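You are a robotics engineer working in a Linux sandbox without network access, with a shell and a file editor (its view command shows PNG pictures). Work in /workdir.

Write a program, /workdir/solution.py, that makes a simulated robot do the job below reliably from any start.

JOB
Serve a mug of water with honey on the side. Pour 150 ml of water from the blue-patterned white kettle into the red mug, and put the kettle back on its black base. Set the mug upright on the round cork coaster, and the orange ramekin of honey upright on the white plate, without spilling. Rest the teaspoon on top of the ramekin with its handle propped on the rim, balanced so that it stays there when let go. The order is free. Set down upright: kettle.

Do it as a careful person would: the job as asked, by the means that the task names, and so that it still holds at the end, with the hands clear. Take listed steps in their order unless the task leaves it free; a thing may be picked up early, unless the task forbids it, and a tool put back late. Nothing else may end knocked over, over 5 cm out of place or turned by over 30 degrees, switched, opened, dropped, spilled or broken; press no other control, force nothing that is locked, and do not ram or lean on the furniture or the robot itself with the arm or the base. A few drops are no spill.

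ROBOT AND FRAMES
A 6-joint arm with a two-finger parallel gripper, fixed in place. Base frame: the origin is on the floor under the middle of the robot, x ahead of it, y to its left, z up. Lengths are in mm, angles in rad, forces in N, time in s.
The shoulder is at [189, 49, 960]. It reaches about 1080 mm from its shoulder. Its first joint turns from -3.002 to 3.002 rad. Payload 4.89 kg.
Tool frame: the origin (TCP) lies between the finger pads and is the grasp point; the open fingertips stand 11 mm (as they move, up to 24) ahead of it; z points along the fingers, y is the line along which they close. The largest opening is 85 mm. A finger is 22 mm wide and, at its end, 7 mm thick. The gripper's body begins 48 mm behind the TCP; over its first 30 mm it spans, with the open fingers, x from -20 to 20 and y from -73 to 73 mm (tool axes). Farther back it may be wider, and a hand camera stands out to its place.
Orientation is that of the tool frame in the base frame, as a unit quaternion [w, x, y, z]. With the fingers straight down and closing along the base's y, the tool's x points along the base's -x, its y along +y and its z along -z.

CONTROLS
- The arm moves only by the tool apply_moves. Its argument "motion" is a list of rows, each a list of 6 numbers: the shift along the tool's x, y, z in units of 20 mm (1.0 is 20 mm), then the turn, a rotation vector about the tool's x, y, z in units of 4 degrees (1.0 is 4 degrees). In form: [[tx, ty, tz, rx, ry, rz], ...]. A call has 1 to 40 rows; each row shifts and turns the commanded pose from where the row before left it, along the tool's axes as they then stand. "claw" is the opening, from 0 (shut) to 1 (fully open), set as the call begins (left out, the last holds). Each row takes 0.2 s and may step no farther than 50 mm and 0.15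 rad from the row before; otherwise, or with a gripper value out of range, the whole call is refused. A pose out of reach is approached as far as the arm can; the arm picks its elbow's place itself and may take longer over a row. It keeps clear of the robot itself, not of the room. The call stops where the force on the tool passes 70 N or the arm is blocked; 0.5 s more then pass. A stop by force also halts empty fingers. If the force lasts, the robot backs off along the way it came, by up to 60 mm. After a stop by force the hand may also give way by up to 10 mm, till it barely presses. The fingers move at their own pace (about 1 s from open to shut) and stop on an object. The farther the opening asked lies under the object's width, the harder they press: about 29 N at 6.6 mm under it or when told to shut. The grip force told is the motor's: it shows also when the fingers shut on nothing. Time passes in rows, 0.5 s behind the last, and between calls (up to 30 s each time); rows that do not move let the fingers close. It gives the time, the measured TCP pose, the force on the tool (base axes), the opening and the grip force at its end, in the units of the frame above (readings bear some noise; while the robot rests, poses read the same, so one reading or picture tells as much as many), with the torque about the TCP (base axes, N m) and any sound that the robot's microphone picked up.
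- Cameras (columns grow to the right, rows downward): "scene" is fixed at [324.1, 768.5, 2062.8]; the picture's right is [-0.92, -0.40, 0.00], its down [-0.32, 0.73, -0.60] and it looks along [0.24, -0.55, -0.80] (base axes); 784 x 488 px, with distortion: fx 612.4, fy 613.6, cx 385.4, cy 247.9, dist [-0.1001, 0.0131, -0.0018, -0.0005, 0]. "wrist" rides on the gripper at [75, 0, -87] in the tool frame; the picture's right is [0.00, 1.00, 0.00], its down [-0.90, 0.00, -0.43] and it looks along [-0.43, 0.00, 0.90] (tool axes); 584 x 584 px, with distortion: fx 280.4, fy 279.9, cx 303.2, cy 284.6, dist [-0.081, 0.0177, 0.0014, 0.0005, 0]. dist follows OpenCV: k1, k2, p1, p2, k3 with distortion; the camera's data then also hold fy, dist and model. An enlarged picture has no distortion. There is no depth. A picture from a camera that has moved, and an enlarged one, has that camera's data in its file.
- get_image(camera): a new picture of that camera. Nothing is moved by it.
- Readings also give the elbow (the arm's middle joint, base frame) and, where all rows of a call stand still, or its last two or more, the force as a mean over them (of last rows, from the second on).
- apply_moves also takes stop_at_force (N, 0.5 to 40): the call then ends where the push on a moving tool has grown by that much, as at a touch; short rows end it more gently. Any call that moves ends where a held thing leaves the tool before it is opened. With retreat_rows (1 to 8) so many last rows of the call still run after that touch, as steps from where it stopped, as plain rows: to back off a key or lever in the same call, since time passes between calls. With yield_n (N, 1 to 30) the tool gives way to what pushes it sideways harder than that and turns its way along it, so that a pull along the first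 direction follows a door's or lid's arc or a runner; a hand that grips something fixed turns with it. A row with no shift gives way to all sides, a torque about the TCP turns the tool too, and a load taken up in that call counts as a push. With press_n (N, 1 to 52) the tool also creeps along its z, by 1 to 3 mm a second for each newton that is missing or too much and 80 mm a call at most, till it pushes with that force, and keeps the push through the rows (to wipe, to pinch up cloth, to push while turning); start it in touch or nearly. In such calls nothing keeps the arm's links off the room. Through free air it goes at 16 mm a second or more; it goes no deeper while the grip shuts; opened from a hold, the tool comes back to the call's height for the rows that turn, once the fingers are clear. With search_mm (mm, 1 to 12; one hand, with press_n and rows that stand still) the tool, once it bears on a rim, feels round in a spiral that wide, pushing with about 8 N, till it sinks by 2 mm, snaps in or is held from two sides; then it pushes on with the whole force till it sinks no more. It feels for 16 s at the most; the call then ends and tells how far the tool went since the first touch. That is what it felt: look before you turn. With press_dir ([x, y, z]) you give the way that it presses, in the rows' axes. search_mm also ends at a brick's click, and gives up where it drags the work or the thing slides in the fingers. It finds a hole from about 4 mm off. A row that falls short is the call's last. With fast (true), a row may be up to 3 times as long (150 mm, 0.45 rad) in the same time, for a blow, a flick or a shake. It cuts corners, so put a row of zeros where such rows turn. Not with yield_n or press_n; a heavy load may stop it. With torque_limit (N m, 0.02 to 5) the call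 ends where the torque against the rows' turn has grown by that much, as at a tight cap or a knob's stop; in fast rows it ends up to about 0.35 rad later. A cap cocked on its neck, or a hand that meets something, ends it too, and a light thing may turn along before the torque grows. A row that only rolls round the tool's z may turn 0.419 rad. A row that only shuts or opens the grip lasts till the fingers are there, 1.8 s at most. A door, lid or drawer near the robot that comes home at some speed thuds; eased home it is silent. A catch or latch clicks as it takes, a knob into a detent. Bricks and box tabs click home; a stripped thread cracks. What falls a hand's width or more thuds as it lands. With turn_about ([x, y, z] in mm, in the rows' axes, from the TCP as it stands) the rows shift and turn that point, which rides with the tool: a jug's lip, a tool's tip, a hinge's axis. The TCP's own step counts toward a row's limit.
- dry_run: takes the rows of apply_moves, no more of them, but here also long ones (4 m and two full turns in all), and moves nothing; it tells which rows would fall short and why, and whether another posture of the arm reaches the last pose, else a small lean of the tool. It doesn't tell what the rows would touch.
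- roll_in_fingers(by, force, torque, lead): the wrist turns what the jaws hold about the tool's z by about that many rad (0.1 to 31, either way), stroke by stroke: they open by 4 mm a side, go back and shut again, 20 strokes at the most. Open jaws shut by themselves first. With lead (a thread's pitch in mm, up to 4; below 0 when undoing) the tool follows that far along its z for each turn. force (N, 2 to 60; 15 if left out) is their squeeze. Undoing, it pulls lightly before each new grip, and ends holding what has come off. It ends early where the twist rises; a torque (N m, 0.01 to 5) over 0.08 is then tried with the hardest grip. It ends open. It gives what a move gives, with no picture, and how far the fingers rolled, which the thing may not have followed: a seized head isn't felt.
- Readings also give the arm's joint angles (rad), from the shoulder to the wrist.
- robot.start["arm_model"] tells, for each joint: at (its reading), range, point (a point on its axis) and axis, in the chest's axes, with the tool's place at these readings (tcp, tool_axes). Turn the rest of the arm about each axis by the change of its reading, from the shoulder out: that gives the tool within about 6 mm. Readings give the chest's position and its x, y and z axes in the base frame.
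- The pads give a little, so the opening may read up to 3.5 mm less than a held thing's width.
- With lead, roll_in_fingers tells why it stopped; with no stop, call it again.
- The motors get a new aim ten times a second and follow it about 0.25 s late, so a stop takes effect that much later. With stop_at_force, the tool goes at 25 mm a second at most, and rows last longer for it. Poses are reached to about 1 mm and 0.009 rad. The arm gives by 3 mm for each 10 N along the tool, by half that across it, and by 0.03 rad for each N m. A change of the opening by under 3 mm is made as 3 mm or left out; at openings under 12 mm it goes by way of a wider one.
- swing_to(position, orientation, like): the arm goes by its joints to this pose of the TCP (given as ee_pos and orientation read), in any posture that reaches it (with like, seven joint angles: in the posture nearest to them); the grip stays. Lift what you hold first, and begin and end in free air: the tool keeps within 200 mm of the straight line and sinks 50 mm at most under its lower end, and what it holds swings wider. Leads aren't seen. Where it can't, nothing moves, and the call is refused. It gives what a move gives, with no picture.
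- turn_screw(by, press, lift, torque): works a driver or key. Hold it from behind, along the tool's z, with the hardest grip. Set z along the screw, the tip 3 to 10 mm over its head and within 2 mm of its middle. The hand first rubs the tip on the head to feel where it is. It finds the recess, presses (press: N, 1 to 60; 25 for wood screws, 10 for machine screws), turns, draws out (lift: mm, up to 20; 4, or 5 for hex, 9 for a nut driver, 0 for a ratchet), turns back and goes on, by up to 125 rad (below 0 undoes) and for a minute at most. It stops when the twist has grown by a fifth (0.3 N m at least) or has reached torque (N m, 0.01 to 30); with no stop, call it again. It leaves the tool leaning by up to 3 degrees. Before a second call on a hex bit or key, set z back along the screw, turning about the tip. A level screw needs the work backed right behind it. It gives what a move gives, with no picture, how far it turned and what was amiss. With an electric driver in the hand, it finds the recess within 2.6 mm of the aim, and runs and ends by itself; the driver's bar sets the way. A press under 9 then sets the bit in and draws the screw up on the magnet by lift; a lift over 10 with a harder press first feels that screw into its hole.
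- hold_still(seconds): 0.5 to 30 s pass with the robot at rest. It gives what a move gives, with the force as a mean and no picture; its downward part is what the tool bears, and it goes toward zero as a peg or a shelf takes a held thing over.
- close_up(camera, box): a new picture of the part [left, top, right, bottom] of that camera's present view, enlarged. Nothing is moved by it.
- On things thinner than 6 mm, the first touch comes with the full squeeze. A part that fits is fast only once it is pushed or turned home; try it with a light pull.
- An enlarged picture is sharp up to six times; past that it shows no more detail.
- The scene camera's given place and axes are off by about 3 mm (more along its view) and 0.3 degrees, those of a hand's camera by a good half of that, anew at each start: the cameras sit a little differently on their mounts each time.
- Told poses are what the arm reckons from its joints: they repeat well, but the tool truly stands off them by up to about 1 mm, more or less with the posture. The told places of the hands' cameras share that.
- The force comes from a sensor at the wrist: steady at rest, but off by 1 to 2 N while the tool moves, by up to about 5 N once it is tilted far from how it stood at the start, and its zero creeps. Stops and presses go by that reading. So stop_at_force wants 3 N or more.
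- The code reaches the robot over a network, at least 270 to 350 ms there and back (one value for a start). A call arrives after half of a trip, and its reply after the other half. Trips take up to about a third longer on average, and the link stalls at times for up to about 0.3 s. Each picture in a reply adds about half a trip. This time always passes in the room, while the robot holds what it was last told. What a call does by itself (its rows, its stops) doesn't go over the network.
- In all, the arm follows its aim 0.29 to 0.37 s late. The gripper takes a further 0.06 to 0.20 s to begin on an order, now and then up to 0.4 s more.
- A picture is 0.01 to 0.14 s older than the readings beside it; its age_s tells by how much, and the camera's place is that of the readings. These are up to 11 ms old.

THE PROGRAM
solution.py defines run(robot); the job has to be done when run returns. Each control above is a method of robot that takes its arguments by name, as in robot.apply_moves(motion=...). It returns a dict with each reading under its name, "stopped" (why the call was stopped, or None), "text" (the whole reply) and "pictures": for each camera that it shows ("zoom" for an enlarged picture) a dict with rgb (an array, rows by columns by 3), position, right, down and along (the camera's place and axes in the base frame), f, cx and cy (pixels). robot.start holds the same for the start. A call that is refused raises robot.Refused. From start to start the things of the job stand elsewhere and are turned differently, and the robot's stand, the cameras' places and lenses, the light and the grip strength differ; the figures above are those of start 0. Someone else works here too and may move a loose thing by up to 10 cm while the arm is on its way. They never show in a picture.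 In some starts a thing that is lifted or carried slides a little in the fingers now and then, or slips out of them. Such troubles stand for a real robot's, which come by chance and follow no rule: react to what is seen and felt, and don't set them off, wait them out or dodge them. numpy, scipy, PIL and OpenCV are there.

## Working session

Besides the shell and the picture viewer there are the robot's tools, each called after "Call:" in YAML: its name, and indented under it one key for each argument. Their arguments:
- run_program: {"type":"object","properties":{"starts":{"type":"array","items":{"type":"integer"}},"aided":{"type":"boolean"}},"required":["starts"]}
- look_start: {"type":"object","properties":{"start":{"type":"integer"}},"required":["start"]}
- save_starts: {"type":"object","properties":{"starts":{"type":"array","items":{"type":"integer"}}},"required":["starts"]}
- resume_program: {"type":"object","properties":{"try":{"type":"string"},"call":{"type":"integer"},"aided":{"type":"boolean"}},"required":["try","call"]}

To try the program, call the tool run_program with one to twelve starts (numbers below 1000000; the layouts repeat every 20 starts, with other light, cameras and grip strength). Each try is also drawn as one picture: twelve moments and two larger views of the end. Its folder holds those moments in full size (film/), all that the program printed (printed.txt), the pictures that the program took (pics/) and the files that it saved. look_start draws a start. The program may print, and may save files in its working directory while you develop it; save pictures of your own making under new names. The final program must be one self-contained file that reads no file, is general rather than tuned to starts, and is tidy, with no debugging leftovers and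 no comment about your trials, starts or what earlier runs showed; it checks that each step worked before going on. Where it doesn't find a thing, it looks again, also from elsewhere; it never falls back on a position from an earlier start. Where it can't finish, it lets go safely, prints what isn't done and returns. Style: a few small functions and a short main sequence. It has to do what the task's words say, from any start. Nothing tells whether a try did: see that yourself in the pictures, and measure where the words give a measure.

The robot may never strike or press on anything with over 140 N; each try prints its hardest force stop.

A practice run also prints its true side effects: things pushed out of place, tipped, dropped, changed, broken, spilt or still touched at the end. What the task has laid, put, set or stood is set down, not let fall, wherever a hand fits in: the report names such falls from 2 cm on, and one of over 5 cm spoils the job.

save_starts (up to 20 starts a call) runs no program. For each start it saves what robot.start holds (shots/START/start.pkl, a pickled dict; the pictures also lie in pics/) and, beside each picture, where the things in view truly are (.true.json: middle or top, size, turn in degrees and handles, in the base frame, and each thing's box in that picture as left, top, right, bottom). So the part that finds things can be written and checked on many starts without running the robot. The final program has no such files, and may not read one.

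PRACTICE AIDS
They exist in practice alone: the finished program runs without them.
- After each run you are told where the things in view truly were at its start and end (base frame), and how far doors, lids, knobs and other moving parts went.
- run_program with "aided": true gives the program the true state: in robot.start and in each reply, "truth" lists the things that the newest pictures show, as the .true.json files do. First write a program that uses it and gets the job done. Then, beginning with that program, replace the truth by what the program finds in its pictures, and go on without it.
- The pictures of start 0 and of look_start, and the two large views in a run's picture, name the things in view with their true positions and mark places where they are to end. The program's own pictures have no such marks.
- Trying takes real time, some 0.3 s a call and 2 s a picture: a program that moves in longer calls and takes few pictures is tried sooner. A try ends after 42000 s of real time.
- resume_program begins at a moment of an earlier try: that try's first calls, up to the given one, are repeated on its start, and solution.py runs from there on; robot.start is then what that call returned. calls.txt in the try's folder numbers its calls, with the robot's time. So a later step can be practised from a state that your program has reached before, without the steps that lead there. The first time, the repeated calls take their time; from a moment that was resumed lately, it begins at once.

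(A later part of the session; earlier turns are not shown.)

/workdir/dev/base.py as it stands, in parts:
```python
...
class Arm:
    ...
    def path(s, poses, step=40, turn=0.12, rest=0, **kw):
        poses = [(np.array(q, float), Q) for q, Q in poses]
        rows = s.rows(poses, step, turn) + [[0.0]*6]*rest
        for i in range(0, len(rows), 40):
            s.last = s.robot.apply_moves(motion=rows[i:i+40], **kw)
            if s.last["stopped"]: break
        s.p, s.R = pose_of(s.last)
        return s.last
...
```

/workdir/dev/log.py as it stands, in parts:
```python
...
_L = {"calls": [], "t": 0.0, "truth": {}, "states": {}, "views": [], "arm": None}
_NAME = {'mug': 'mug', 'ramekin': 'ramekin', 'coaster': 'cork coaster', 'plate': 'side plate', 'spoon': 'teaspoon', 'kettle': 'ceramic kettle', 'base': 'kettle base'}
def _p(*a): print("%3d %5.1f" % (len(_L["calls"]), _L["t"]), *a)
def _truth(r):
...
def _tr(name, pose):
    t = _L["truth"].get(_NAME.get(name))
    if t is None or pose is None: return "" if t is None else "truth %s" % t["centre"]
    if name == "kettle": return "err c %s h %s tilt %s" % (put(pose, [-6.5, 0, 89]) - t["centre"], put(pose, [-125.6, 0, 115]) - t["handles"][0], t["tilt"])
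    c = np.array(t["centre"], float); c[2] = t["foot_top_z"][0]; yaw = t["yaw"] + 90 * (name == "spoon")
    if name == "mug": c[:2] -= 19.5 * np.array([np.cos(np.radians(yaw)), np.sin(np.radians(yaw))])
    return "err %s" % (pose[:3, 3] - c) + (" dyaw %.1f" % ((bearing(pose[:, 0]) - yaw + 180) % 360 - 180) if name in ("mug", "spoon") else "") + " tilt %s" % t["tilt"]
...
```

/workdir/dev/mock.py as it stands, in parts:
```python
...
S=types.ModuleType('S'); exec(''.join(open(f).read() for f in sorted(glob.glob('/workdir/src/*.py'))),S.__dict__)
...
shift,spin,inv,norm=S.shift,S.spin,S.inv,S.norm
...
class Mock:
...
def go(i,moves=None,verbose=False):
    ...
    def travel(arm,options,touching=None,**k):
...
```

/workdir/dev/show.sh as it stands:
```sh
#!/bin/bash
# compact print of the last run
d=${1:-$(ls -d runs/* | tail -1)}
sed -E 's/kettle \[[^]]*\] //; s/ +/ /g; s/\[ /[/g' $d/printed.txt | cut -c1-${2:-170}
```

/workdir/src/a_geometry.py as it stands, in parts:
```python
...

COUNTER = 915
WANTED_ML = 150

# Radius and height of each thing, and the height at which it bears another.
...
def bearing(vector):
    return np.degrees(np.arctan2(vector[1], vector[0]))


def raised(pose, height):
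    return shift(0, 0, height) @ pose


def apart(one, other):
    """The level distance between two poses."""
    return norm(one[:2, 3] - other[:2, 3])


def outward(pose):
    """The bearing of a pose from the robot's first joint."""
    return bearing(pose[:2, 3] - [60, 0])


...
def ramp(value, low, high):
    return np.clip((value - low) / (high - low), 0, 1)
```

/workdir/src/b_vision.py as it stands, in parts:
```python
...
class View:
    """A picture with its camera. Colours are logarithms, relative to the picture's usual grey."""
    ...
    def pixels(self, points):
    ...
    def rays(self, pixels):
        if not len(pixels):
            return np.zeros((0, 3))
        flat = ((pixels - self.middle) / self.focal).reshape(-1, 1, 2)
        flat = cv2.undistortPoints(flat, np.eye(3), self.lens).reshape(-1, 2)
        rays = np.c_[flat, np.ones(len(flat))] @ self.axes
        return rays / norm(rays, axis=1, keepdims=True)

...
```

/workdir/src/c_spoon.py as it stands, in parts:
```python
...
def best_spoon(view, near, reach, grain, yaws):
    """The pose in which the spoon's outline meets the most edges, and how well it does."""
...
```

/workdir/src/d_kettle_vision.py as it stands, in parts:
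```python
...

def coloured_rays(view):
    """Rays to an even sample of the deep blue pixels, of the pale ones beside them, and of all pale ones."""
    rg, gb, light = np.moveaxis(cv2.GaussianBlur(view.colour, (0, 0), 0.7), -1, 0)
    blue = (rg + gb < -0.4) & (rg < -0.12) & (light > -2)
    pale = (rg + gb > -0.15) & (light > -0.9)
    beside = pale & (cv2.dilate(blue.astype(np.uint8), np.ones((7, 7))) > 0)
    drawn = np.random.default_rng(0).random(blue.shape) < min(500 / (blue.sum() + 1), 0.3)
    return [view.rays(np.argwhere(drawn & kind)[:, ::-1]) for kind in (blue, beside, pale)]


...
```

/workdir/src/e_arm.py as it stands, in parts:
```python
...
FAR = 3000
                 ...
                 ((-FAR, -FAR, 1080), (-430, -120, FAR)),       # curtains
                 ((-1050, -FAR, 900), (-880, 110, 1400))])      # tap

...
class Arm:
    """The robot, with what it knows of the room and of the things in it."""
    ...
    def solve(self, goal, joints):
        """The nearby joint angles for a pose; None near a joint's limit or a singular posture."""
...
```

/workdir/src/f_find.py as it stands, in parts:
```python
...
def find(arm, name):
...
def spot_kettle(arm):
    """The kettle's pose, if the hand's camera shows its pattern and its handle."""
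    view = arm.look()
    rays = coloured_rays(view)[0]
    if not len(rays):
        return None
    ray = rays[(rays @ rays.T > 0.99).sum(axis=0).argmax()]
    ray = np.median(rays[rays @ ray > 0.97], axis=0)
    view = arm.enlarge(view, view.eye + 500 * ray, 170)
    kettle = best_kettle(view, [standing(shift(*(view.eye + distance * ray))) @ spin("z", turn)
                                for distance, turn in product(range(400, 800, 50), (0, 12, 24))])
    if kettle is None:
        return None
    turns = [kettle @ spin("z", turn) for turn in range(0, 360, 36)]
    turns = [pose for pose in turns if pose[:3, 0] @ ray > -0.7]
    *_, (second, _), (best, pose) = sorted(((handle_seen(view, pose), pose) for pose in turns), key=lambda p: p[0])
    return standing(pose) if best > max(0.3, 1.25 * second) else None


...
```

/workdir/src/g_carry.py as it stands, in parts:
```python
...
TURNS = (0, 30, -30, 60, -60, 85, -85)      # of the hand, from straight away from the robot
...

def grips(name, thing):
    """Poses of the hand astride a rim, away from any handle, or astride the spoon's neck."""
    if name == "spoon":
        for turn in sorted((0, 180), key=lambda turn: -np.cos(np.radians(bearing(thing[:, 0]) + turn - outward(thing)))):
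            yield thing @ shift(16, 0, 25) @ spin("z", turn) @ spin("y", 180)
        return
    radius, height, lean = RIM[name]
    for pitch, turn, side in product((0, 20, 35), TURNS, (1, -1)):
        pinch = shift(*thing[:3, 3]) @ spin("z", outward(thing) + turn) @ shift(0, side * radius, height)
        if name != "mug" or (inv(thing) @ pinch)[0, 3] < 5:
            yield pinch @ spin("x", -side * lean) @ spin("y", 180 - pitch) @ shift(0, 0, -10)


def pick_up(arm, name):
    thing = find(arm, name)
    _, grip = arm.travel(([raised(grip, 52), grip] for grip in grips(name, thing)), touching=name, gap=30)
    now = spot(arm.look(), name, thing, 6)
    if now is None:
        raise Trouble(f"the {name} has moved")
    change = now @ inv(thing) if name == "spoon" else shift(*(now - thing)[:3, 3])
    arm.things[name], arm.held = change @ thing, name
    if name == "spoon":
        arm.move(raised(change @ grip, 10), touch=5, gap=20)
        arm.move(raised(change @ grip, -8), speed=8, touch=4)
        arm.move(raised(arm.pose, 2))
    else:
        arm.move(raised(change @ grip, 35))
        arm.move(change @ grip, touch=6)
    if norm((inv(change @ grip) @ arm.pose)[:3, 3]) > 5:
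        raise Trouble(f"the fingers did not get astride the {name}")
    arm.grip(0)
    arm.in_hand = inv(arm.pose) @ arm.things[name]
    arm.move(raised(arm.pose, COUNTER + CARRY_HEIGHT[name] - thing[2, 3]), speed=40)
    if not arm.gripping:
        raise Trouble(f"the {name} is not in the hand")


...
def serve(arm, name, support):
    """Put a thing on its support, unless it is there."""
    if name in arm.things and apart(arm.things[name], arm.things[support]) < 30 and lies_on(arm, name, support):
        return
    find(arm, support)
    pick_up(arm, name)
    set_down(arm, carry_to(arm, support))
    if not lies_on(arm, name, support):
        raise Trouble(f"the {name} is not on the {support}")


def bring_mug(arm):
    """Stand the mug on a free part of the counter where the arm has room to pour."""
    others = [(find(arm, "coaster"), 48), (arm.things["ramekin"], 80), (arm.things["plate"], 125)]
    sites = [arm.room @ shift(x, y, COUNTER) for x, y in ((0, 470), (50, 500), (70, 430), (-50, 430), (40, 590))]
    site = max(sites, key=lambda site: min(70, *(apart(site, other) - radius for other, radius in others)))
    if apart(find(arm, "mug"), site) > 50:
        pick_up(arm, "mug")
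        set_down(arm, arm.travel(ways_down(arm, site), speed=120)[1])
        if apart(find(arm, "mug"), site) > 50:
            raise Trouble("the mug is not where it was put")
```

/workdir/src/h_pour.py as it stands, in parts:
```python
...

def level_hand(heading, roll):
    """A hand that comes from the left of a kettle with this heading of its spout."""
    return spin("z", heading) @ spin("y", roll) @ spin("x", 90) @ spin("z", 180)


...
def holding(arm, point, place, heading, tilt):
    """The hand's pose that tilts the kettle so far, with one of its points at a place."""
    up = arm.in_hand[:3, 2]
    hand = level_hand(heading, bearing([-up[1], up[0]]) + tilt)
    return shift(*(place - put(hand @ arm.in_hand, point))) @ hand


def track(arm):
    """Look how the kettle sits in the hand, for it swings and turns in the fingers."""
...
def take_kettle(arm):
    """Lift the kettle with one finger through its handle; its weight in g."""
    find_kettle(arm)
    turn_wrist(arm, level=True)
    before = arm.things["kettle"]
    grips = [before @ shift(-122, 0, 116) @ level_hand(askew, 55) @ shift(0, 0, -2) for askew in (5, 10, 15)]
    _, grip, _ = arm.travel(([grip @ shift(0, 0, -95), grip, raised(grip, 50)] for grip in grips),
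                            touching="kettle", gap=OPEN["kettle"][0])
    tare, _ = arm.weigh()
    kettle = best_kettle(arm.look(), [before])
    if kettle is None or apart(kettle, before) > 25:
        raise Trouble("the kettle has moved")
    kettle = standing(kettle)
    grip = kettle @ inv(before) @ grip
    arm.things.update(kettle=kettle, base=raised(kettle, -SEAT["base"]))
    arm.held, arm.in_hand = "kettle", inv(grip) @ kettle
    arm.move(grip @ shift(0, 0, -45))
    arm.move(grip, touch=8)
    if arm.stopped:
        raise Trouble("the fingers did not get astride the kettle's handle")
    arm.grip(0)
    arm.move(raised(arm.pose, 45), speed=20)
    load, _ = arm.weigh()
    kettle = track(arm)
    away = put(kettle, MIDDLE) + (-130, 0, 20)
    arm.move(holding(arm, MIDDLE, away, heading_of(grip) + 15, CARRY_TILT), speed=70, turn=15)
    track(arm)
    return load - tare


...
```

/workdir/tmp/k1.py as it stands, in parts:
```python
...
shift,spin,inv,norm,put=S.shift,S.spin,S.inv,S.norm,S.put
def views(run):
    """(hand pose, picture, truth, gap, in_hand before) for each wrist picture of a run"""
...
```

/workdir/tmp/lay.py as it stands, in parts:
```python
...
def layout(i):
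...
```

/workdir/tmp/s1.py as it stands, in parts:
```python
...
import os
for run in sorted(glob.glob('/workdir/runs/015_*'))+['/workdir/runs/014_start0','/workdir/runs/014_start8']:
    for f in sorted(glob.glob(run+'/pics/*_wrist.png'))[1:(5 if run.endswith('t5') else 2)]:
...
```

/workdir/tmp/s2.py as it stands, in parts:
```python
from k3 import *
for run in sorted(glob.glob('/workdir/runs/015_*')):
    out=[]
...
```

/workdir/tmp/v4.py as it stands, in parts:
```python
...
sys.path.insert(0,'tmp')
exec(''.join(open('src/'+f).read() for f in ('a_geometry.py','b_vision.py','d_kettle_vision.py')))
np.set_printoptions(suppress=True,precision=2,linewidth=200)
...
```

View /workdir/tmp/m.png

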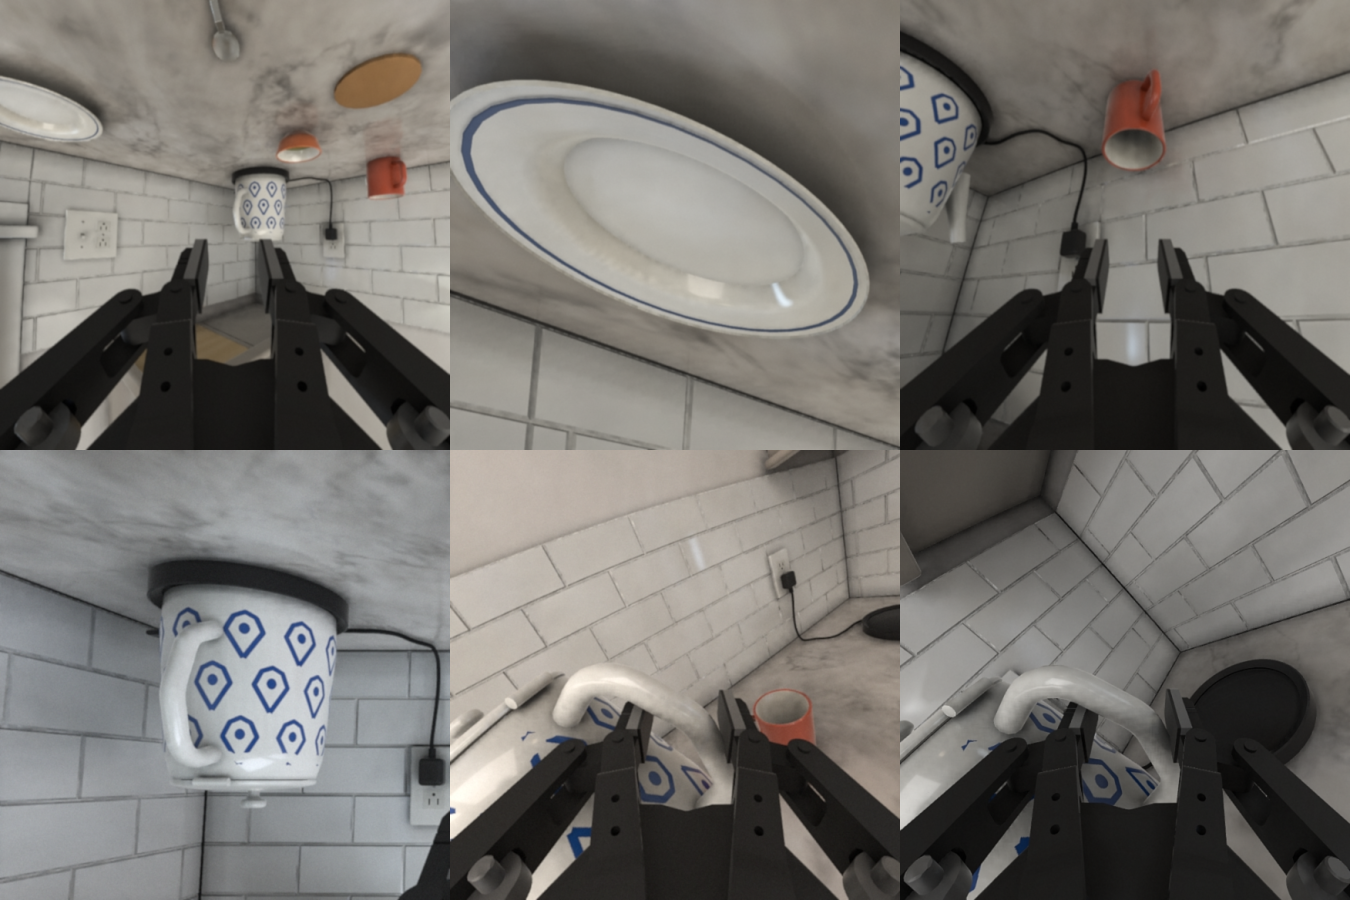

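```bash
cd /workdir && for s in 7 3 4; do echo "--- $s"; dev/show.sh runs/015_start$s | grep -E "phi|==.*(kettle|peek)|weight" | sed -E 's/ err c.*//' | tail -n +2 | cut -c1-130; done; grep -n "psi" dev/log.py | cut -c150-600
```

```text
--- 7
 50 90.3 == take_kettle []
 59 103.8 tilt 0.3 pitch -0.2 beta 36.4 tcp [-449.2 310.6 199.2] phi -90.1 psi 98.8 lean 30.7 gap 30.0 agree 0.89
 64 120.1 tilt 0.1 pitch -0.1 beta 36.7 tcp [-135.6 99.7 116.8] phi 54.9 psi 9.6 lean 0.2 gap 54.1 agree 0.93
 70 134.0 tilt 5.5 pitch 4.9 beta 39.1 tcp [-121.6 1.9 113.5] phi 50.7 psi 7.5 lean -3.0 gap 39.6 agree 0.79
 72 138.2 tilt 19.8 pitch 19.7 beta 55.3 tcp [-121. 1.5 114.1] phi 50.7 psi 5.2 lean -3.9 gap 39.6 agree 0.67
 72 138.2 weight 1521
 72 138.2 == peek ['mug', 20.0, 225.0]
 74 147.1 tilt 23.0 pitch 22.9 beta 126.8 tcp [-121. 0.1 111.7] phi 48.2 psi 7.0 lean -4.9 gap 40.3 agree 0.80
 77 152.5 tilt 21.7 pitch 21.6 beta 94.6 tcp [-120.5 0.3 110.6] phi 47.2 psi 9.1 lean -5.0 gap 40.9 agree 0.81
 80 159.4 tilt 20.6 pitch 20.5 beta 80.7 tcp [-120.6 0.6 110.7] phi 47.0 psi 7.9 lean -5.0 gap 40.9 agree 0.81
 80 159.4 == return_kettle []
 80 159.4 == right_kettle []
 82 163.0 tilt 4.4 pitch -0.1 beta 78.0 tcp [-120.7 0.8 110.1] phi 46.3 psi 12.1 lean -4.2 gap 40.9 agree 0.90
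 82 163.0 == peek ['base', 0.0, 215.0]
 84 168.8 tilt 4.9 pitch 1.7 beta 75.7 tcp [-120.4 1.3 109.6] phi 45.4 psi 10.8 lean -5.1 gap 41.2 agree 0.89
 87 176.2 tilt 4.6 pitch 1.3 beta 35.0 tcp [-120.8 0.4 109.9] phi 45.2 psi 13.7 lean -4.4 gap 41.6 agree 0.89
 89 179.2 tilt 4.2 pitch 0.0 beta 34.8 tcp [-120.2 -0.1 110.3] phi 45.7 psi 14.0 lean -4.2 gap 41.6 agree 0.87
 93 189.2 tilt 0.0 pitch 0.0 beta 37.5 tcp [-132.8 67.3 111.4] phi 45.0 psi 11.2 lean -0.4 gap 54.1 agree 0.90
--- 3
 44 78.4 == take_kettle []
 47 82.6 tilt 0.2 pitch -0.2 beta 0.8 tcp [-473.3 -77.2 201.1] phi -90.1 psi 89.2 lean 30.2 gap 30.0 agree 0.92
 52 97.4 tilt 0.0 pitch -0.0 beta 37.0 tcp [-135. 96.9 114.5] phi 55.1 psi 4.8 lean 0.0 gap 54.0 agree 0.96
 58 110.7 tilt 4.5 pitch 4.5 beta 37.7 tcp [-122.4 1.2 111.8] phi 50.9 psi 4.0 lean -0.9 gap 40.0 agree 0.72
 60 114.9 tilt 20.8 pitch 20.8 beta 53.7 tcp [-122.5 0.8 110.5] phi 49.8 psi 3.2 lean -1.7 gap 40.0 agree 0.72
 60 114.9 weight 1557
 60 114.9 == peek ['mug', 20.0, 225.0]
 62 123.2 tilt 20.7 pitch 20.7 beta 131.0 tcp [-122.4 0.6 110.8] phi 49.4 psi 3.4 lean -2.1 gap 40.4 agree 0.78
 65 129.8 tilt 20.4 pitch 20.3 beta 101.9 tcp [-121.6 1.6 109.7] phi 49.1 psi 2.8 lean -1.7 gap 40.8 agree 0.79
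 65 129.8 == return_kettle []
 65 129.8 == right_kettle []
 67 133.3 tilt 1.9 pitch -0.6 beta 102.4 tcp [-121.5 2.3 109.9] phi 48.4 psi 2.7 lean -1.6 gap 41.2 agree 0.82
 67 133.3 == peek ['base', 0.0, 215.0]
 69 138.2 tilt 1.7 pitch 0.7 beta 83.6 tcp [-121.9 2. 109.6] phi 47.1 psi 3.5 lean -1.5 gap 42.0 agree 0.88
 72 145.1 tilt 2.2 pitch 0.9 beta 36.9 tcp [-122.3 1.5 109.3] phi 46.4 psi 4.9 lean -1.5 gap 42.4 agree 0.84
 74 147.9 tilt 1.8 pitch 0.4 beta 37.7 tcp [-122. 1.4 109.1] phi 46.0 psi 4.2 lean -2.2 gap 42.4 agree 0.87
 78 157.9 tilt 0.4 pitch -0.4 beta 38.7 tcp [-126.6 71.4 107.6] phi 46.4 psi 3.2 lean -0.8 gap 54.0 agree 0.92
--- 4
 44 78.1 == take_kettle []
 47 82.0 tilt 0.3 pitch 0.2 beta 1.0 tcp [-549.3 -6. 194.7] phi -90.1 psi 89.0 lean 29.3 gap 30.1 agree 0.97
 52 96.9 tilt 0.0 pitch -0.0 beta 36.7 tcp [-137.2 95.7 116.6] phi 54.9 psi 10.5 lean 0.1 gap 54.1 agree 0.97
 58 110.5 tilt 2.6 pitch 1.2 beta 40.2 tcp [-123.3 2.6 114.3] phi 54.8 psi 6.6 lean -2.3 gap 36.8 agree 0.94
 60 114.6 tilt 19.8 pitch 19.8 beta 56.8 tcp [-123.7 2.6 115. ] phi 54.5 psi 3.9 lean -3.3 gap 37.1 agree 0.89
 60 114.6 weight 1579
 60 114.6 == peek ['mug', 20.0, 225.0]
 62 123.2 tilt 22.5 pitch 22.4 beta 129.1 tcp [-123.4 2.6 111. ] phi 52.4 psi 4.8 lean -4.1 gap 36.5 agree 0.94
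 65 130.2 tilt 21.4 pitch 21.4 beta 97.7 tcp [-122.8 2.2 110.2] phi 51.5 psi 6.3 lean -3.6 gap 36.5 agree 0.93
 65 130.2 == return_kettle []
 65 130.2 == right_kettle []
 67 133.5 tilt 3.3 pitch -1.5 beta 96.0 tcp [-123.2 1.7 111. ] phi 51.9 psi 9.1 lean -2.6 gap 36.8 agree 0.92
 67 133.5 == peek ['base', 0.0, 215.0]
 69 138.3 tilt 3.7 pitch 1.5 beta 77.7 tcp [-123.2 1.6 110. ] phi 50.5 psi 8.9 lean -3.5 gap 37.1 agree 0.95
 72 144.9 tilt 3.5 pitch 0.5 beta 37.2 tcp [-123.3 0.7 109.9] phi 50.5 psi 11.5 lean -2.8 gap 37.6 agree 0.92
 74 147.6 tilt 3.5 pitch 1.5 beta 39.8 tcp [-123.8 1.5 109.7] phi 49.7 psi 9.1 lean -4.1 gap 37.6 agree 0.93
 76 150.0 tilt 4.3 pitch 1.0 beta 37.0 tcp [-123.9 1.2 109.3] phi 49.3 psi 11.2 lean -3.9 gap 37.6 agree 0.92
 78 152.3 tilt 3.4 pitch -0.2 beta 37.9 tcp [-123.4 0.5 110.4] phi 50.1 psi 11.1 lean -3.3 gap 37.6 agree 0.93
 82 162.2 tilt 0.2 pitch 0.2 beta 42.7 tcp [-131.2 76.1 108.9] phi 49.3 psi 6.4 lean -0.4 gap 54.1 agree 0.95
 psi %.1f lean %.1f" % (np.degrees(np.arctan2(h[2, 0], -h[2, 1])), bearing(h[:, 2]) + 90, -np.degrees(np.arcsin(h[2, 2]))),
```

```bash
cd /workdir && cat dev/mock.py | cut -c1-220; dev/show.sh runs/015_start14 | sed -n 20,44p | cut -c1-120; ls runs/015_start14; grep -il "moved" runs/015*/*.txt
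```

```text
"""Kinematic stand-in for the robot, with perfect sight, to test the planner and the logic."""
import sys,pickle,time,glob,types
sys.path.insert(0,'/workdir/tmp')
from lay import layout
S=types.ModuleType('S'); exec(''.join(open(f).read() for f in sorted(glob.glob('/workdir/src/*.py'))),S.__dict__)
import numpy as np
from scipy.spatial.transform import Rotation
np.set_printoptions(suppress=True,precision=1,linewidth=200)
shift,spin,inv,norm=S.shift,S.spin,S.inv,S.norm
class Refused(Exception): pass
class Mock:
    Refused=Refused
    def __init__(s,i,moves=None):
        s.start=pickle.load(open(f'/workdir/shots/{i}/start.pkl','rb')); s.k=S.Arm(s); s.pose=s.k.pose; s.q=s.k.joints
        s.T={k:shift(*c)@spin('z',y) for k,(c,y) in layout(i).items()}; s.T['base']=S.raised(s.T['kettle'],-16)
        for k,d in (moves or {}).items(): s.T[k]=shift(*d,0)@s.T[k]
        s.t=0; s.gap=85; s.held=None; s.ml=0; s.pics=0; s.calls=0; s.onset=73
    def reply(s,stopped=None):
        x,y,z,w=Rotation.from_matrix(s.pose[:3,:3]).as_quat(); s.calls+=1
        return {'orientation':[w,x,y,z],'ee_pos':s.pose[:3,3],'joint angles':np.insert(s.q,2,0),'finger_gap':s.gap,'finger_force':29*(s.gap<10 or bool(s.held)),'stopped':stopped,'time':s.t,'mean force':[0,0,(-15.2+s.ml/1
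    def tick(s,dt):
        s.t+=dt
        if s.held=='kettle':
            s.ml+=max(0,25*(S.tilt_of(s.T['kettle'])-s.onset)-s.ml)*(1-np.exp(-dt/4))
    def floor(s,n):
        z=915
        for k,r in (('coaster',48),('plate',50),('base',20),('ramekin',30)):
            if k!=n and S.apart(s.T[k],s.T[n])<r and (k!='ramekin' or n=='spoon'): z=max(z,s.T[k][2,3]+S.SEAT[k])
        return z
    def apply_moves(s,motion,claw=None,stop_at_force=None):
        assert len(motion)<=40
        if claw is not None:
            s.gap=claw*85
            if claw>0: s.held=None
            else:
                n=min(('mug','ramekin','spoon','kettle'),key=lambda n:abs(norm((inv(s.T[n])@s.pose)[:3,3])-{'mug':97,'ramekin':66,'spoon':30,'kettle':168}[n]))
                s.phi=0; s.held=n; s.inh=inv(s.pose)@s.T[n]; s.gap=35 if n=='kettle' else 4
        s.tick(.3)
        for r in motion:
            assert norm(r[:3])*20<=50 and np.radians(norm(r[3:])*4)<=.15
            d=shift(*np.array(r[:3])*20); d[:3,:3]=Rotation.from_rotvec(np.array(r[3:])*4,degrees=True).as_matrix()
            s.pose=s.pose@d; q=s.k.solve(s.pose,s.q)
            if q is None: print('   MOCK: near a limit',s.q,s.pose[:3,3]); return s.reply('limit')
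            s.q=q; s.tick(max(.2,norm(r[:3])*20/25) if stop_at_force else .2)
            if s.held: s.T[s.held]=s.pose@s.inh
            if s.held=='kettle' and s.phi==0 and 936<s.T['kettle'][2,3]<960:
                d=S.heading_of(s.pose)-3-S.bearing(s.T['kettle'][:,0]); c=s.pose[:3,3]; s.T['kettle']=shift(*c)@spin('z',d)@shift(*-c)@s.T['kettle']; s.inh=inv(s.pose)@s.T['kettle']
            if s.held=='kettle' and 'slip' in sys.argv:
                roll=S.tilt_of(s.T['kettle']); s.phi=getattr(s,'phi',0)
                lo=np.interp(roll,[35,55,68],[0,14,29]); hi=np.interp(roll,[0,30,62],[-3,14,29]); want=s.phi+.5*(np.clip(s.phi,min(lo,hi),max(lo,hi))-s.phi)
                s.inh=spin('z',want-s.phi)@s.inh; s.phi=want
            if stop_at_force and ((s.held and s.T[s.held][2,3]<s.floor(s.held)) or s.pose[2,3]<938.5): s.tick(.5); return s.reply('touch')
        s.tick(.5); return s.reply()
    def swing_to(s,position,orientation,like):
        s.q=np.array(like)[S.JOINTS]; s.pose=s.k.links(s.q)[0]; s.tick(3.5); return s.reply()
    def hold_still(s,seconds):
        s.tick(.6+seconds/2); r=s.reply(); s.tick(.2+seconds/2); r['time']=s.t; return r
def go(i,moves=None,verbose=False):
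    m=Mock(i,moves); log=[]
    def look(arm,*a,**k): m.pics+=1; m.tick(.4)
    S.Arm.look=look; S.Arm.enlarge=look
    S.scene_guess=lambda v,n: shift(*m.T[n][:2,3]+[9,-8],915)
    def spot(v,n,near,reach):
        if np.abs((m.T[n]-near)[:2,3]).max()>reach: return None
        return shift(*m.T[n][:2,3],near[2,3])@spin('z',S.bearing(m.T[n][:,0]) if n in('mug','spoon') else 0)
    S.spot=spot; S.spot_kettle=lambda arm:m.T['kettle']; S.best_kettle=lambda v,g,*a:m.T['kettle']; S.water_in=lambda v,p:m.ml
    def travel(arm,options,touching=None,**k):
        options=list(options); t0=time.time(); risks={}
        def risk(a,route,then,t): r=RISK(a,route,then,t); risks[id(route[-1]),len(route),round(route[0][2,3])]=r; return r
        S.Arm.risk=risk; mv=[]
        def move(a,*p,**kw): mv.append(p); S.Arm.move=MOVE; return MOVE(a,*p,**kw)
        S.Arm.move=move
        try: out=TRAVEL(arm,options,touching,**k)
        finally: S.Arm.move=MOVE
        p=mv[0]; rank=[j for j,o in enumerate(options) if o[0] is out[0]][0]; r=risks[id(p[-1]),len(p),round(p[0][2,3])]
        f=sys._getframe(1); who=f.f_code.co_name+':'+str(f.f_locals.get('name',arm.held))
        log.append((who,rank,len(p),r,time.time()-t0))
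        if verbose: print('  %6.1f %-22s rank %d route %d (z %.0f) risk %.1f  to %s  q %s  %.1fs'%(m.t,who,rank,len(p),p[0][2,3],r,out[0][:3,3],np.round(arm.joints,2),time.time()-t0))
        return out
    S.Arm.travel=travel
    S.run(m)
    print(i,'time %.0f calls %d pics %d ml %.0f plan %.0fs'%(m.t,m.calls,m.pics,m.ml,sum(l[4] for l in log)),' '.join('%s[r%d,%d,%.0f]'%l[:4] for l in log if l[3]>3 or l[2]>1 or 'kettle:' in l[0] and l[1]))
TRAVEL,RISK,MOVE=S.Arm.travel,S.Arm.risk,S.Arm.move
if __name__=='__main__':
    ids=[int(a) for a in sys.argv[1:] if a.isdigit()]
    for i in ids or range(20): go(i,verbose='v' in sys.argv)
 30 62.0 spot ramekin 25 score 1.00 [726.5 -337.7 920. ] err [-0.5 0.3 0. ] tilt 0
 30 62.0 lies_on ramekin plate True
 30 62.0 == bring_mug []
 32 66.8 spot coaster 140 score 0.89 [685.8 128.1 915. ] err [-3.2 -1.9 0. ] tilt 0
 34 70.9 spot mug 140 score 0.90 [962.5 334. 915. ] err [-0.9 -1.7 0. ] dyaw -165.0 tilt 0
 34 70.9 == pick_up ['mug']
 36 73.0 spot mug 140 score 0.90 [962.7 334.2 915. ] err [-0.7 -1.5 0. ] dyaw -164.3 tilt 0
 38 76.1 spot mug 6 score 0.01 None truth [1009.0, 331.0, 962.0]
Trouble: the mug has moved
 38 76.1 == bring_mug []
 40 79.6 spot coaster 140 score 0.96 [689.2 128.7 915. ] err [0.2 -1.3 0. ] tilt 0
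 42 83.0 spot mug 140 score 0.75 [1026.5 329.8 915. ] err [-2. -0.8 0. ] dyaw -164.3 tilt 0
 44 85.3 spot mug 30 score 0.92 [1027.1 329.8 915. ] err [-1.4 -0.9 0. ] dyaw -0.1 tilt 0
 44 85.3 == pick_up ['mug']
 46 87.4 spot mug 140 score 0.92 [1026.7 330. 915. ] err [-1.8 -0.7 0. ] dyaw -0.3 tilt 0
Trouble: there is no clear way
 46 87.4 == bring_mug []
 48 91.0 spot coaster 140 score 0.97 [689. 128.5 915. ] err [0. -1.5 0. ] tilt 0
 50 94.4 spot mug 140 score 0.92 [1026.7 329.8 915. ] err [-1.8 -0.8 0. ] dyaw -0.1 tilt 0
 50 94.4 == pick_up ['mug']
 52 96.5 spot mug 140 score 0.91 [1026.9 329.8 915. ] err [-1.6 -0.9 0. ] dyaw 0.2 tilt 0
Trouble: there is no clear way
 52 96.5 == bring_mug []
 54 100.2 spot coaster 140 score 0.98 [689. 128.3 915. ] err [0. -1.7 0. ] tilt 0
 56 103.7 spot mug 140 score 0.94 [1026.9 329.8 915. ] err [-1.6 -0.9 0. ] dyaw -0.3 tilt 0
calls.txt
film
film.png
log.pkl
pics
printed.txt
solution.py
runs/015_start14/printed.txt
runs/015_start4/printed.txt
```

```bash
cd /workdir/tmp && cat > s3.py <<'E'
import sys; sys.path.insert(0,'/workdir/dev'); sys.argv=['x']
from mock import *
D={}
for i in range(20):
    for k,(c,y) in layout(i).items(): D.setdefault(k,[]).append(int(norm(np.array(c[:2])-[60,0])))
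for k in D: print(k,sorted(D[k]))
m=Mock(14); a=S.Arm(m); a.joints=a.solve(S.HUB,a.zero)
for name,z in (('mug',79),('ramekin',41),('spoon',25)):
  out=[]
  for pitch in (0,20,35,45,55,70):
    best=0;q=a.joints
    for d in range(500,1300,5):
        g=spin('z',0)@shift(60+d,0,915+z+52)@spin('y',180-pitch)@shift(0,0,-10); q=a.solve(g,q)
        if q is None: break
        best=d
    out.append((pitch,best))
  print(name,out)
E
python3 s3.py; grep -i -B2 -A3 moved ../runs/015_start4/printed.txt | cut -c1-150
```

```text
 91 178.9 spot mug 140 score 1.00 [776.4 294.1 915. ] err [1.8 1.5 0. ] dyaw 5.5 tilt 0
 93 181.2 spot mug 6 score 0.10 None truth [806.0, 255.0, 962.0]
Trouble: the mug has moved
 93 181.2 == serve ['mug', 'coaster']
 95 184.0 spot coaster 140 score 0.81 [580.7 147.6 915. ] err [ 1.7 -0.4  0. ] tilt 0
 95 184.0 == pick_up ['mug']Traceback (most recent call last):
  File "/workdir/tmp/s3.py", line 5, in <module>
    for k,(c,y) in layout(i).items(): D.setdefault(k,[]).append(int(norm(np.array(c[:2])-[60,0])))
                   ~~~~~~^^^
  File "/workdir/tmp/lay.py", line 7, in layout
    T.update({t['name']:t for t in json.load(open(f'shots/{i}/pics/000_{c}.true.json'))['things']})
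                                             ~~~~^^^^^^^^^^^^^^^^^^^^^^^^^^^^^^^^^^^^^
FileNotFoundError: [Errno 2] No such file or directory: 'shots/0/pics/000_wrist.true.json'
```

```bash
cd /workdir && python3 tmp/s3.py
```

```text
mug [606, 628, 692, 698, 699, 707, 711, 724, 728, 740, 772, 774, 775, 821, 825, 839, 885, 903, 933, 963]
ramekin [410, 435, 487, 514, 557, 606, 638, 644, 649, 668, 683, 700, 716, 732, 734, 746, 761, 765, 778, 797]
coaster [444, 452, 470, 480, 482, 483, 494, 500, 511, 534, 535, 539, 542, 562, 572, 613, 640, 642, 645, 656]
plate [614, 637, 648, 671, 686, 692, 695, 717, 722, 738, 742, 746, 746, 757, 761, 765, 768, 779, 780, 802]
spoon [405, 407, 420, 435, 441, 443, 464, 467, 468, 470, 494, 530, 530, 534, 548, 562, 569, 581, 653, 682]
kettle [973, 973, 973, 973, 973, 973, 1009, 1011, 1011, 1011, 1011, 1044, 1044, 1044, 1044, 1044, 1044, 1044, 1044, 1044]
mug [(0, 845), (20, 945), (35, 1010), (45, 1040), (55, 1065), (70, 1085)]
ramekin [(0, 860), (20, 955), (35, 1020), (45, 1050), (55, 1075), (70, 1085)]
spoon [(0, 865), (20, 960), (35, 1025), (45, 1055), (55, 1075), (70, 1085)]
```

```bash
cd /workdir/tmp && cat > s4.py <<'E'
from k1 import *
data=[]
for run in sorted(glob.glob('/workdir/runs/015_*'))+['/workdir/runs/014_start0','/workdir/runs/014_start8']:
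    for n,st,p,T,f in views(run[9:]):
        if p['along'][2]>-.75 or st['held']: continue
        t=T.get('teaspoon'); pose=None
        if t:
            c=np.array(t['centre'],float); c[2]=t['foot_top_z'][0]; pose=shift(*c)@spin('z',t['yaw']+90)
        data.append((f[14:],p,pose,T))
pickle.dump(data,open('spoons.pkl','wb')); print(len(data),sum(d[2] is not None for d in data))
ims=[];seen={}
for f,p,pose,T in data:
    if pose is None: continue
    v=S.View(p); ang=np.degrees(np.arccos((v.eye[2]-pose[2,3])/norm(v.eye-pose[:3,3])))
    X,Y=np.meshgrid(np.arange(-85,85,.6),np.arange(-25,25,.6)); uv=v.pixels(put(pose,np.dstack([X,Y,X*0+5]))).astype(np.float32)
    if uv.min()<0 or uv.max()>583 or uv[...,1].max()>400 or ang>40: continue
    k=f.split('/')[0]; seen[k]=seen.get(k,0)+1
    if seen[k]>6: continue
    im=cv2.remap(np.ascontiguousarray(p['rgb']),uv,None,cv2.INTER_CUBIC)
    sc=S.best_spoon(v,pose[:3,3],4,.5,S.bearing(pose[:,0])+np.arange(-3,3.1,1))[1]
    cv2.putText(im,'%s %s a%.0f d%.0f z%.0f %.2f'%(k[9:],f[-13:-10],ang,norm(v.eye-pose[:3,3]),pose[2,3],sc),(2,10),0,.38,(255,255,0)); ims.append(im)
while len(ims)%5: ims.append(ims[0]*0)
cv2.imwrite('m.png',np.vstack([np.hstack(ims[i:i+5]) for i in range(0,len(ims),5)])[...,::-1])
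E
python3 s4.py
```

```text
Traceback (most recent call last):
  File "/workdir/tmp/s4.py", line 4, in <module>
    for n,st,p,T,f in views(run[9:]):
                      ~~~~~^^^^^^^^^
  File "/workdir/tmp/k1.py", line 9, in views
    L=pickle.load(open(f'/workdir/{run}/log.pkl','rb')); files=sorted(glob.glob(f'/workdir/{run}/pics/*_wrist.png')); out=[]
                  ~~~~^^^^^^^^^^^^^^^^^^^^^^^^^^^^^^^^
FileNotFoundError: [Errno 2] No such file or directory: '/workdir/runs/014_start0/log.pkl'
```

View /workdir/tmp/m.png

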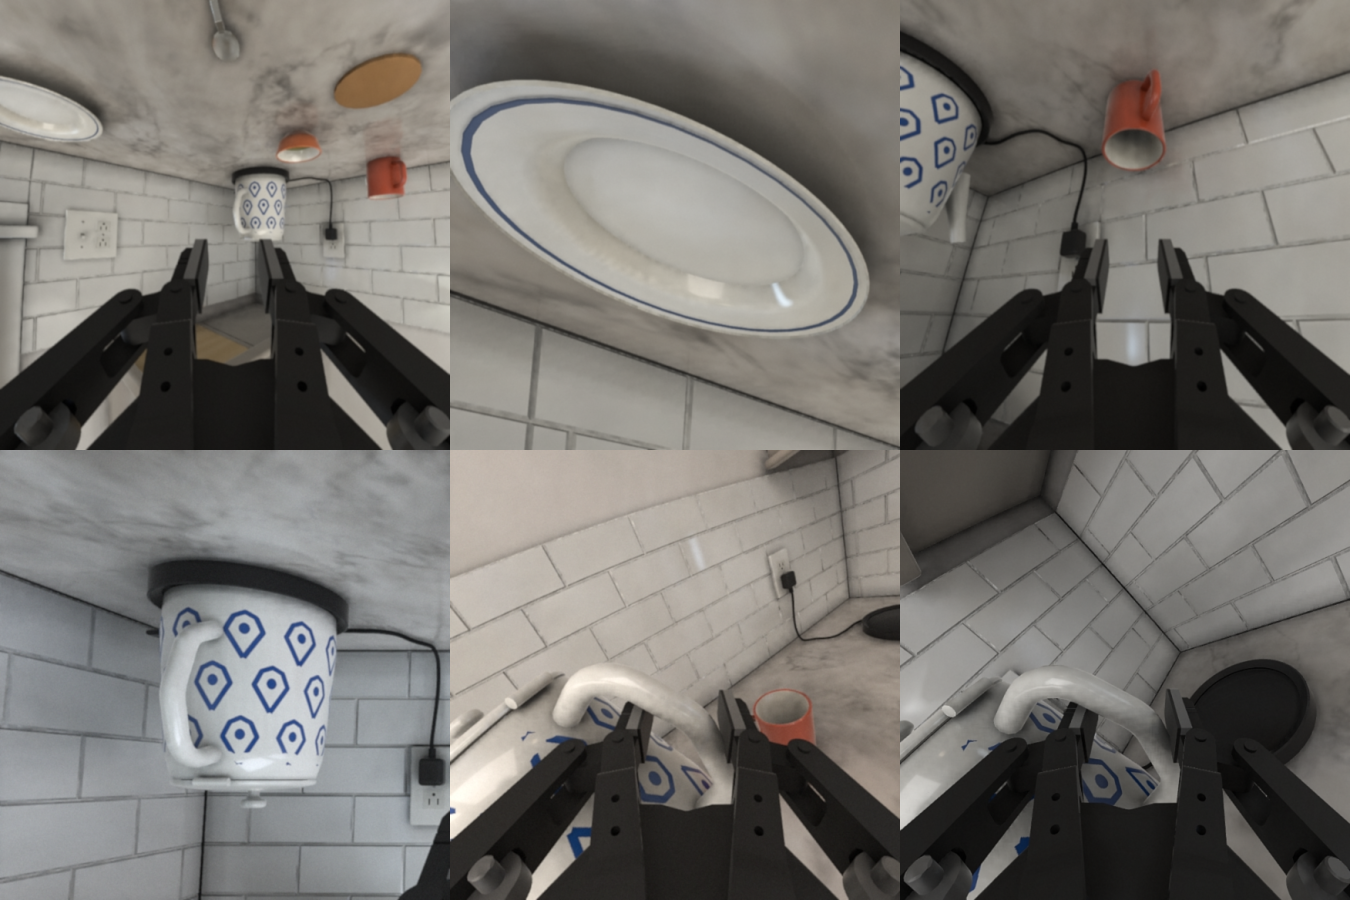

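```bash
cd /workdir/tmp && sed -i "s#+\['/workdir/runs/014_start0','/workdir/runs/014_start8'\]##" s4.py && python3 s4.py
```

```text
157 157
```

View /workdir/tmp/m.png

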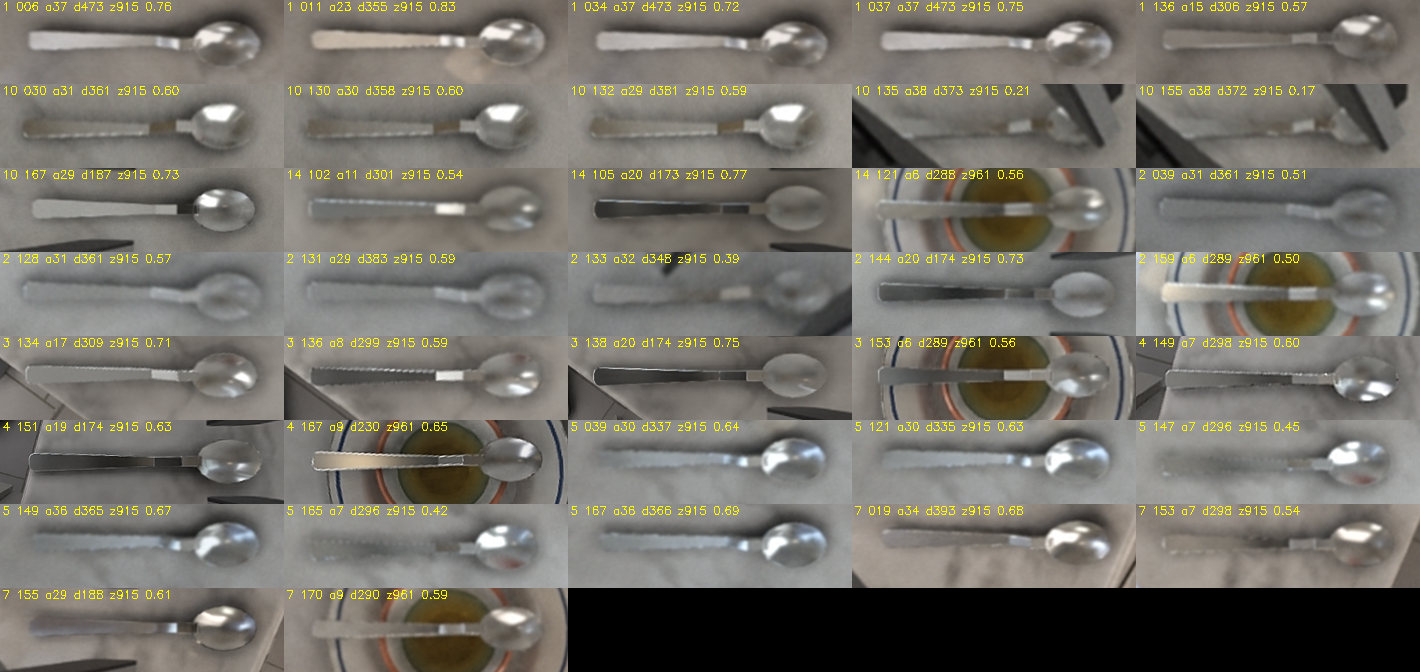

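```bash
cd /workdir && python3 - <<'E'
import re
def sub(f,a,b):
    s=open('src/'+f).read(); assert s.count(a)==1,(f,a,s.count(a)); open('src/'+f,'w').write(s.replace(a,b))
# rough pointer
sub('d_kettle_vision.py','''def coloured_rays(view):''','''def bluest_ray(view):
    """The ray to the part of a picture that is richest in fine blue lines."""
    rg, gb, light = np.moveaxis(cv2.GaussianBlur(view.colour, (0, 0), 1), -1, 0)
    blue = cv2.morphologyEx(np.maximum(-rg - gb, 0), cv2.MORPH_TOPHAT, np.ones((11, 11)))
    blue = cv2.GaussianBlur(ramp(blue, 0.08, 0.2) * (light > -1.2), (0, 0), 20)
    return view.rays(np.argwhere(blue == blue.max())[:1, ::-1])[0]


def coloured_rays(view):''')
sub('f_find.py','''    rays = coloured_rays(view)[0]
    if not len(rays):
        return None
    ray = rays[(rays @ rays.T > 0.99).sum(axis=0).argmax()]
    ray = np.median(rays[rays @ ray > 0.97], axis=0)
''','''    ray = bluest_ray(view)
''')
# lean
sub('h_pour.py','''def level_hand(heading, roll):
    """A hand that comes from the left of a kettle with this heading of its spout."""
    return spin("z", heading) @ spin("y", roll) @ spin("x", 90) @ spin("z", 180)''','''def level_hand(heading, roll, dip=0):
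    """A hand that comes from the left of a kettle with this heading of its spout."""
    return spin("z", heading) @ spin("x", dip) @ spin("y", roll) @ spin("x", 90) @ spin("z", 180)''')
sub('h_pour.py','''    """The hand's pose that tilts the kettle so far, with one of its points at a place."""
    up = arm.in_hand[:3, 2]
    hand = level_hand(heading, bearing([-up[1], up[0]]) + tilt)''','''    """The hand's pose that tilts the kettle so far, with one of its points at a place.

    Near upright, the kettle swings aside like a door; the fingers then dip or rise to bring it back.
    """
    up = arm.in_hand[:3, 2]
    dip = np.clip(-np.degrees(up[2] + 0.3 * arm.in_hand[2, 0]), -9, 9) * ramp(tilt, 45, 20)
    hand = level_hand(heading, bearing([-up[1], up[0]]) + tilt, dip)''')
sub('h_pour.py','(-130, 0, 20)','(-130, 0, 30)')
sub('e_arm.py','''                 ((-1050, -FAR, 900), (-880, 110, 1400))])      # tap''','''                 ((190, 110, 900), (FAR, 160, 1125)),           # plug and cord
                 ((-1050, -FAR, 900), (-880, 110, 1400))])      # tap''')
sub('g_carry.py','''def grips(name, thing):
    """Poses of the hand astride a rim, away from any handle, or astride the spoon's neck."""''','''def grips(name, thing, pitches):
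    """Poses of the hand astride a rim, away from any handle, or astride the spoon's neck."""''')
sub('g_carry.py','''    for pitch, turn, side in product((0, 20, 35), TURNS, (1, -1)):
        pinch = shift(*thing[:3, 3]) @ spin("z", outward(thing) + turn) @ shift(0, side * radius, height)''','''    for pitch, turn, side in product(pitches, TURNS, (1, -1)):
        pinch = shift(*thing[:3, 3]) @ spin("z", outward(thing) + turn) @ shift(0, side * radius, height + pitch / 9)''')
sub('g_carry.py','''def pick_up(arm, name):
    thing = find(arm, name)
    _, grip = arm.travel(([raised(grip, 52), grip] for grip in grips(name, thing)), touching=name, gap=30)''','''def pick_up(arm, name, bound_for):
    """Take a thing from above; with the hand leaning outward where the arm has to reach far."""
    thing = find(arm, name)
    pitches = (0, 20, 35, 45, 55)[int(apart(bound_for, AXIS) > 830):]
    _, grip = arm.travel(([raised(grip, 52), grip] for grip in grips(name, thing, pitches)), touching=name, gap=30)''')
sub('g_carry.py','''    find(arm, support)
    pick_up(arm, name)''','''    pick_up(arm, name, find(arm, support))''')
sub('g_carry.py','pick_up(arm, "mug")','pick_up(arm, "mug", site)')
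sub('a_geometry.py','''def outward(pose):
    """The bearing of a pose from the robot's first joint."""
    return bearing(pose[:2, 3] - [60, 0])''','''def outward(pose):
    """The bearing of a pose from the robot's first joint."""
    return bearing(pose[:2, 3] - FIRST_JOINT)''')
sub('a_geometry.py','''COUNTER = 915
''','''COUNTER = 915
FIRST_JOINT = (60, 0)
''')
sub('g_carry.py','apart(bound_for, AXIS) > 830','norm(bound_for[:2, 3] - FIRST_JOINT) > 830')
s=open('dev/log.py').read()
s=s.replace('def _p(*a): print("%3d %5.1f" % (len(_L["calls"]), _L["t"]), *a)','_F = open("log.txt", "w")\ndef _p(*a): _print("%3d %5.1f" % (len(_L["calls"]), _L["t"]), *a, file=_F, flush=True)\n_print = print\ndef print(*a): _p(*a); _print(*a)')
open('dev/log.py','w').write(s)
E
sed -i 's#\$d/printed.txt#$d/log.txt#' dev/show.sh
cd tmp && cat > s1.py <<'E'
from k3 import *
for run in sorted(glob.glob('/workdir/runs/015_*')):
    out=[]
    for n,st,p,T,f in views(run[9:]):
        if p['along'][2]<-.6 or st['held'] or 'ceramic kettle' not in T or n>(12 if run.endswith(('t5','t2','t7','t14')) else 3): continue
        v=S.View(p); r=S.bluest_ray(v); out.append(int(norm(np.cross(r,np.array(T['ceramic kettle']['centre'])-v.eye))))
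    print(run,out)
E
python3 s1.py; cd ..; cat > tmp/s5.py <<'E'
import sys; sys.path.insert(0,'/workdir/dev'); sys.argv=['x']
from mock import *
for i,n in ((14,'mug'),(5,'mug')):
    c=np.array(layout(i)[n][0][:2])-[60,0]
    for d in (60,95): print(n,int(norm(c)+d)); go(i,{n:c/norm(c)*d})
L=sorted(range(20),key=lambda i:-norm(np.array(layout(i)['plate'][0][:2])-[60,0]))
for i in L[:2]:
    c=np.array(layout(i)['plate'][0][:2])-[60,0]; print('plate',int(norm(c)+95)); go(i,{'plate':c/norm(c)*95})
print({i:int(norm(np.array(layout(i)['mug'][0][:2])-[60,0])) for i in range(20)})
E
python3 tmp/s5.py 2>&1 | uniq -c | cut -c1-220
```

```text
/workdir/runs/015_start1 [17]
/workdir/runs/015_start10 [20]
/workdir/runs/015_start14 [21, 577, 607, 18, 63]
/workdir/runs/015_start2 [15, 21, 24, 15]
/workdir/runs/015_start3 [19]
/workdir/runs/015_start4 [13]
/workdir/runs/015_start5 [22, 20, 19, 15]
/workdir/runs/015_start7 [23, 23, 20, 14]
      1 mug 1023
      1 Done
      1 14 time 267 calls 110 pics 51 ml 163 plan 5s take_kettle:None[r1,1,0] peek:mug[r0,3,0] return_kettle:kettle[r1,1,0]
      1 mug 1058
      1 Done
      1 14 time 267 calls 110 pics 51 ml 163 plan 5s bring_mug:mug[r0,1,7] take_kettle:None[r1,1,0] peek:mug[r0,3,0] return_kettle:kettle[r1,1,0]
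      1 mug 788
      1 Done
      1 5 time 255 calls 109 pics 51 ml 163 plan 2s take_kettle:None[r1,1,0]
      1 mug 823
      1 Done
      1 5 time 255 calls 109 pics 51 ml 163 plan 3s take_kettle:None[r1,1,0]
      1 plate 897
      4 Trouble: there is no clear way
      1 Not done: spoon on the ramekin
      1 16 time 367 calls 147 pics 58 ml 163 plan 6s carry_to:ramekin[r5,1,23] take_kettle:None[r1,1,0]
      1 plate 875
      4 Trouble: there is no clear way
      1 Not done: spoon on the ramekin
      1 15 time 376 calls 148 pics 59 ml 163 plan 7s take_kettle:None[r1,1,0] return_kettle:kettle[r1,1,0]
      1 {0: 628, 1: 606, 2: 740, 3: 707, 4: 692, 5: 728, 6: 774, 7: 825, 8: 698, 9: 724, 10: 772, 11: 699, 12: 933, 13: 711, 14: 963, 15: 839, 16: 821, 17: 775, 18: 885, 19: 903}
```

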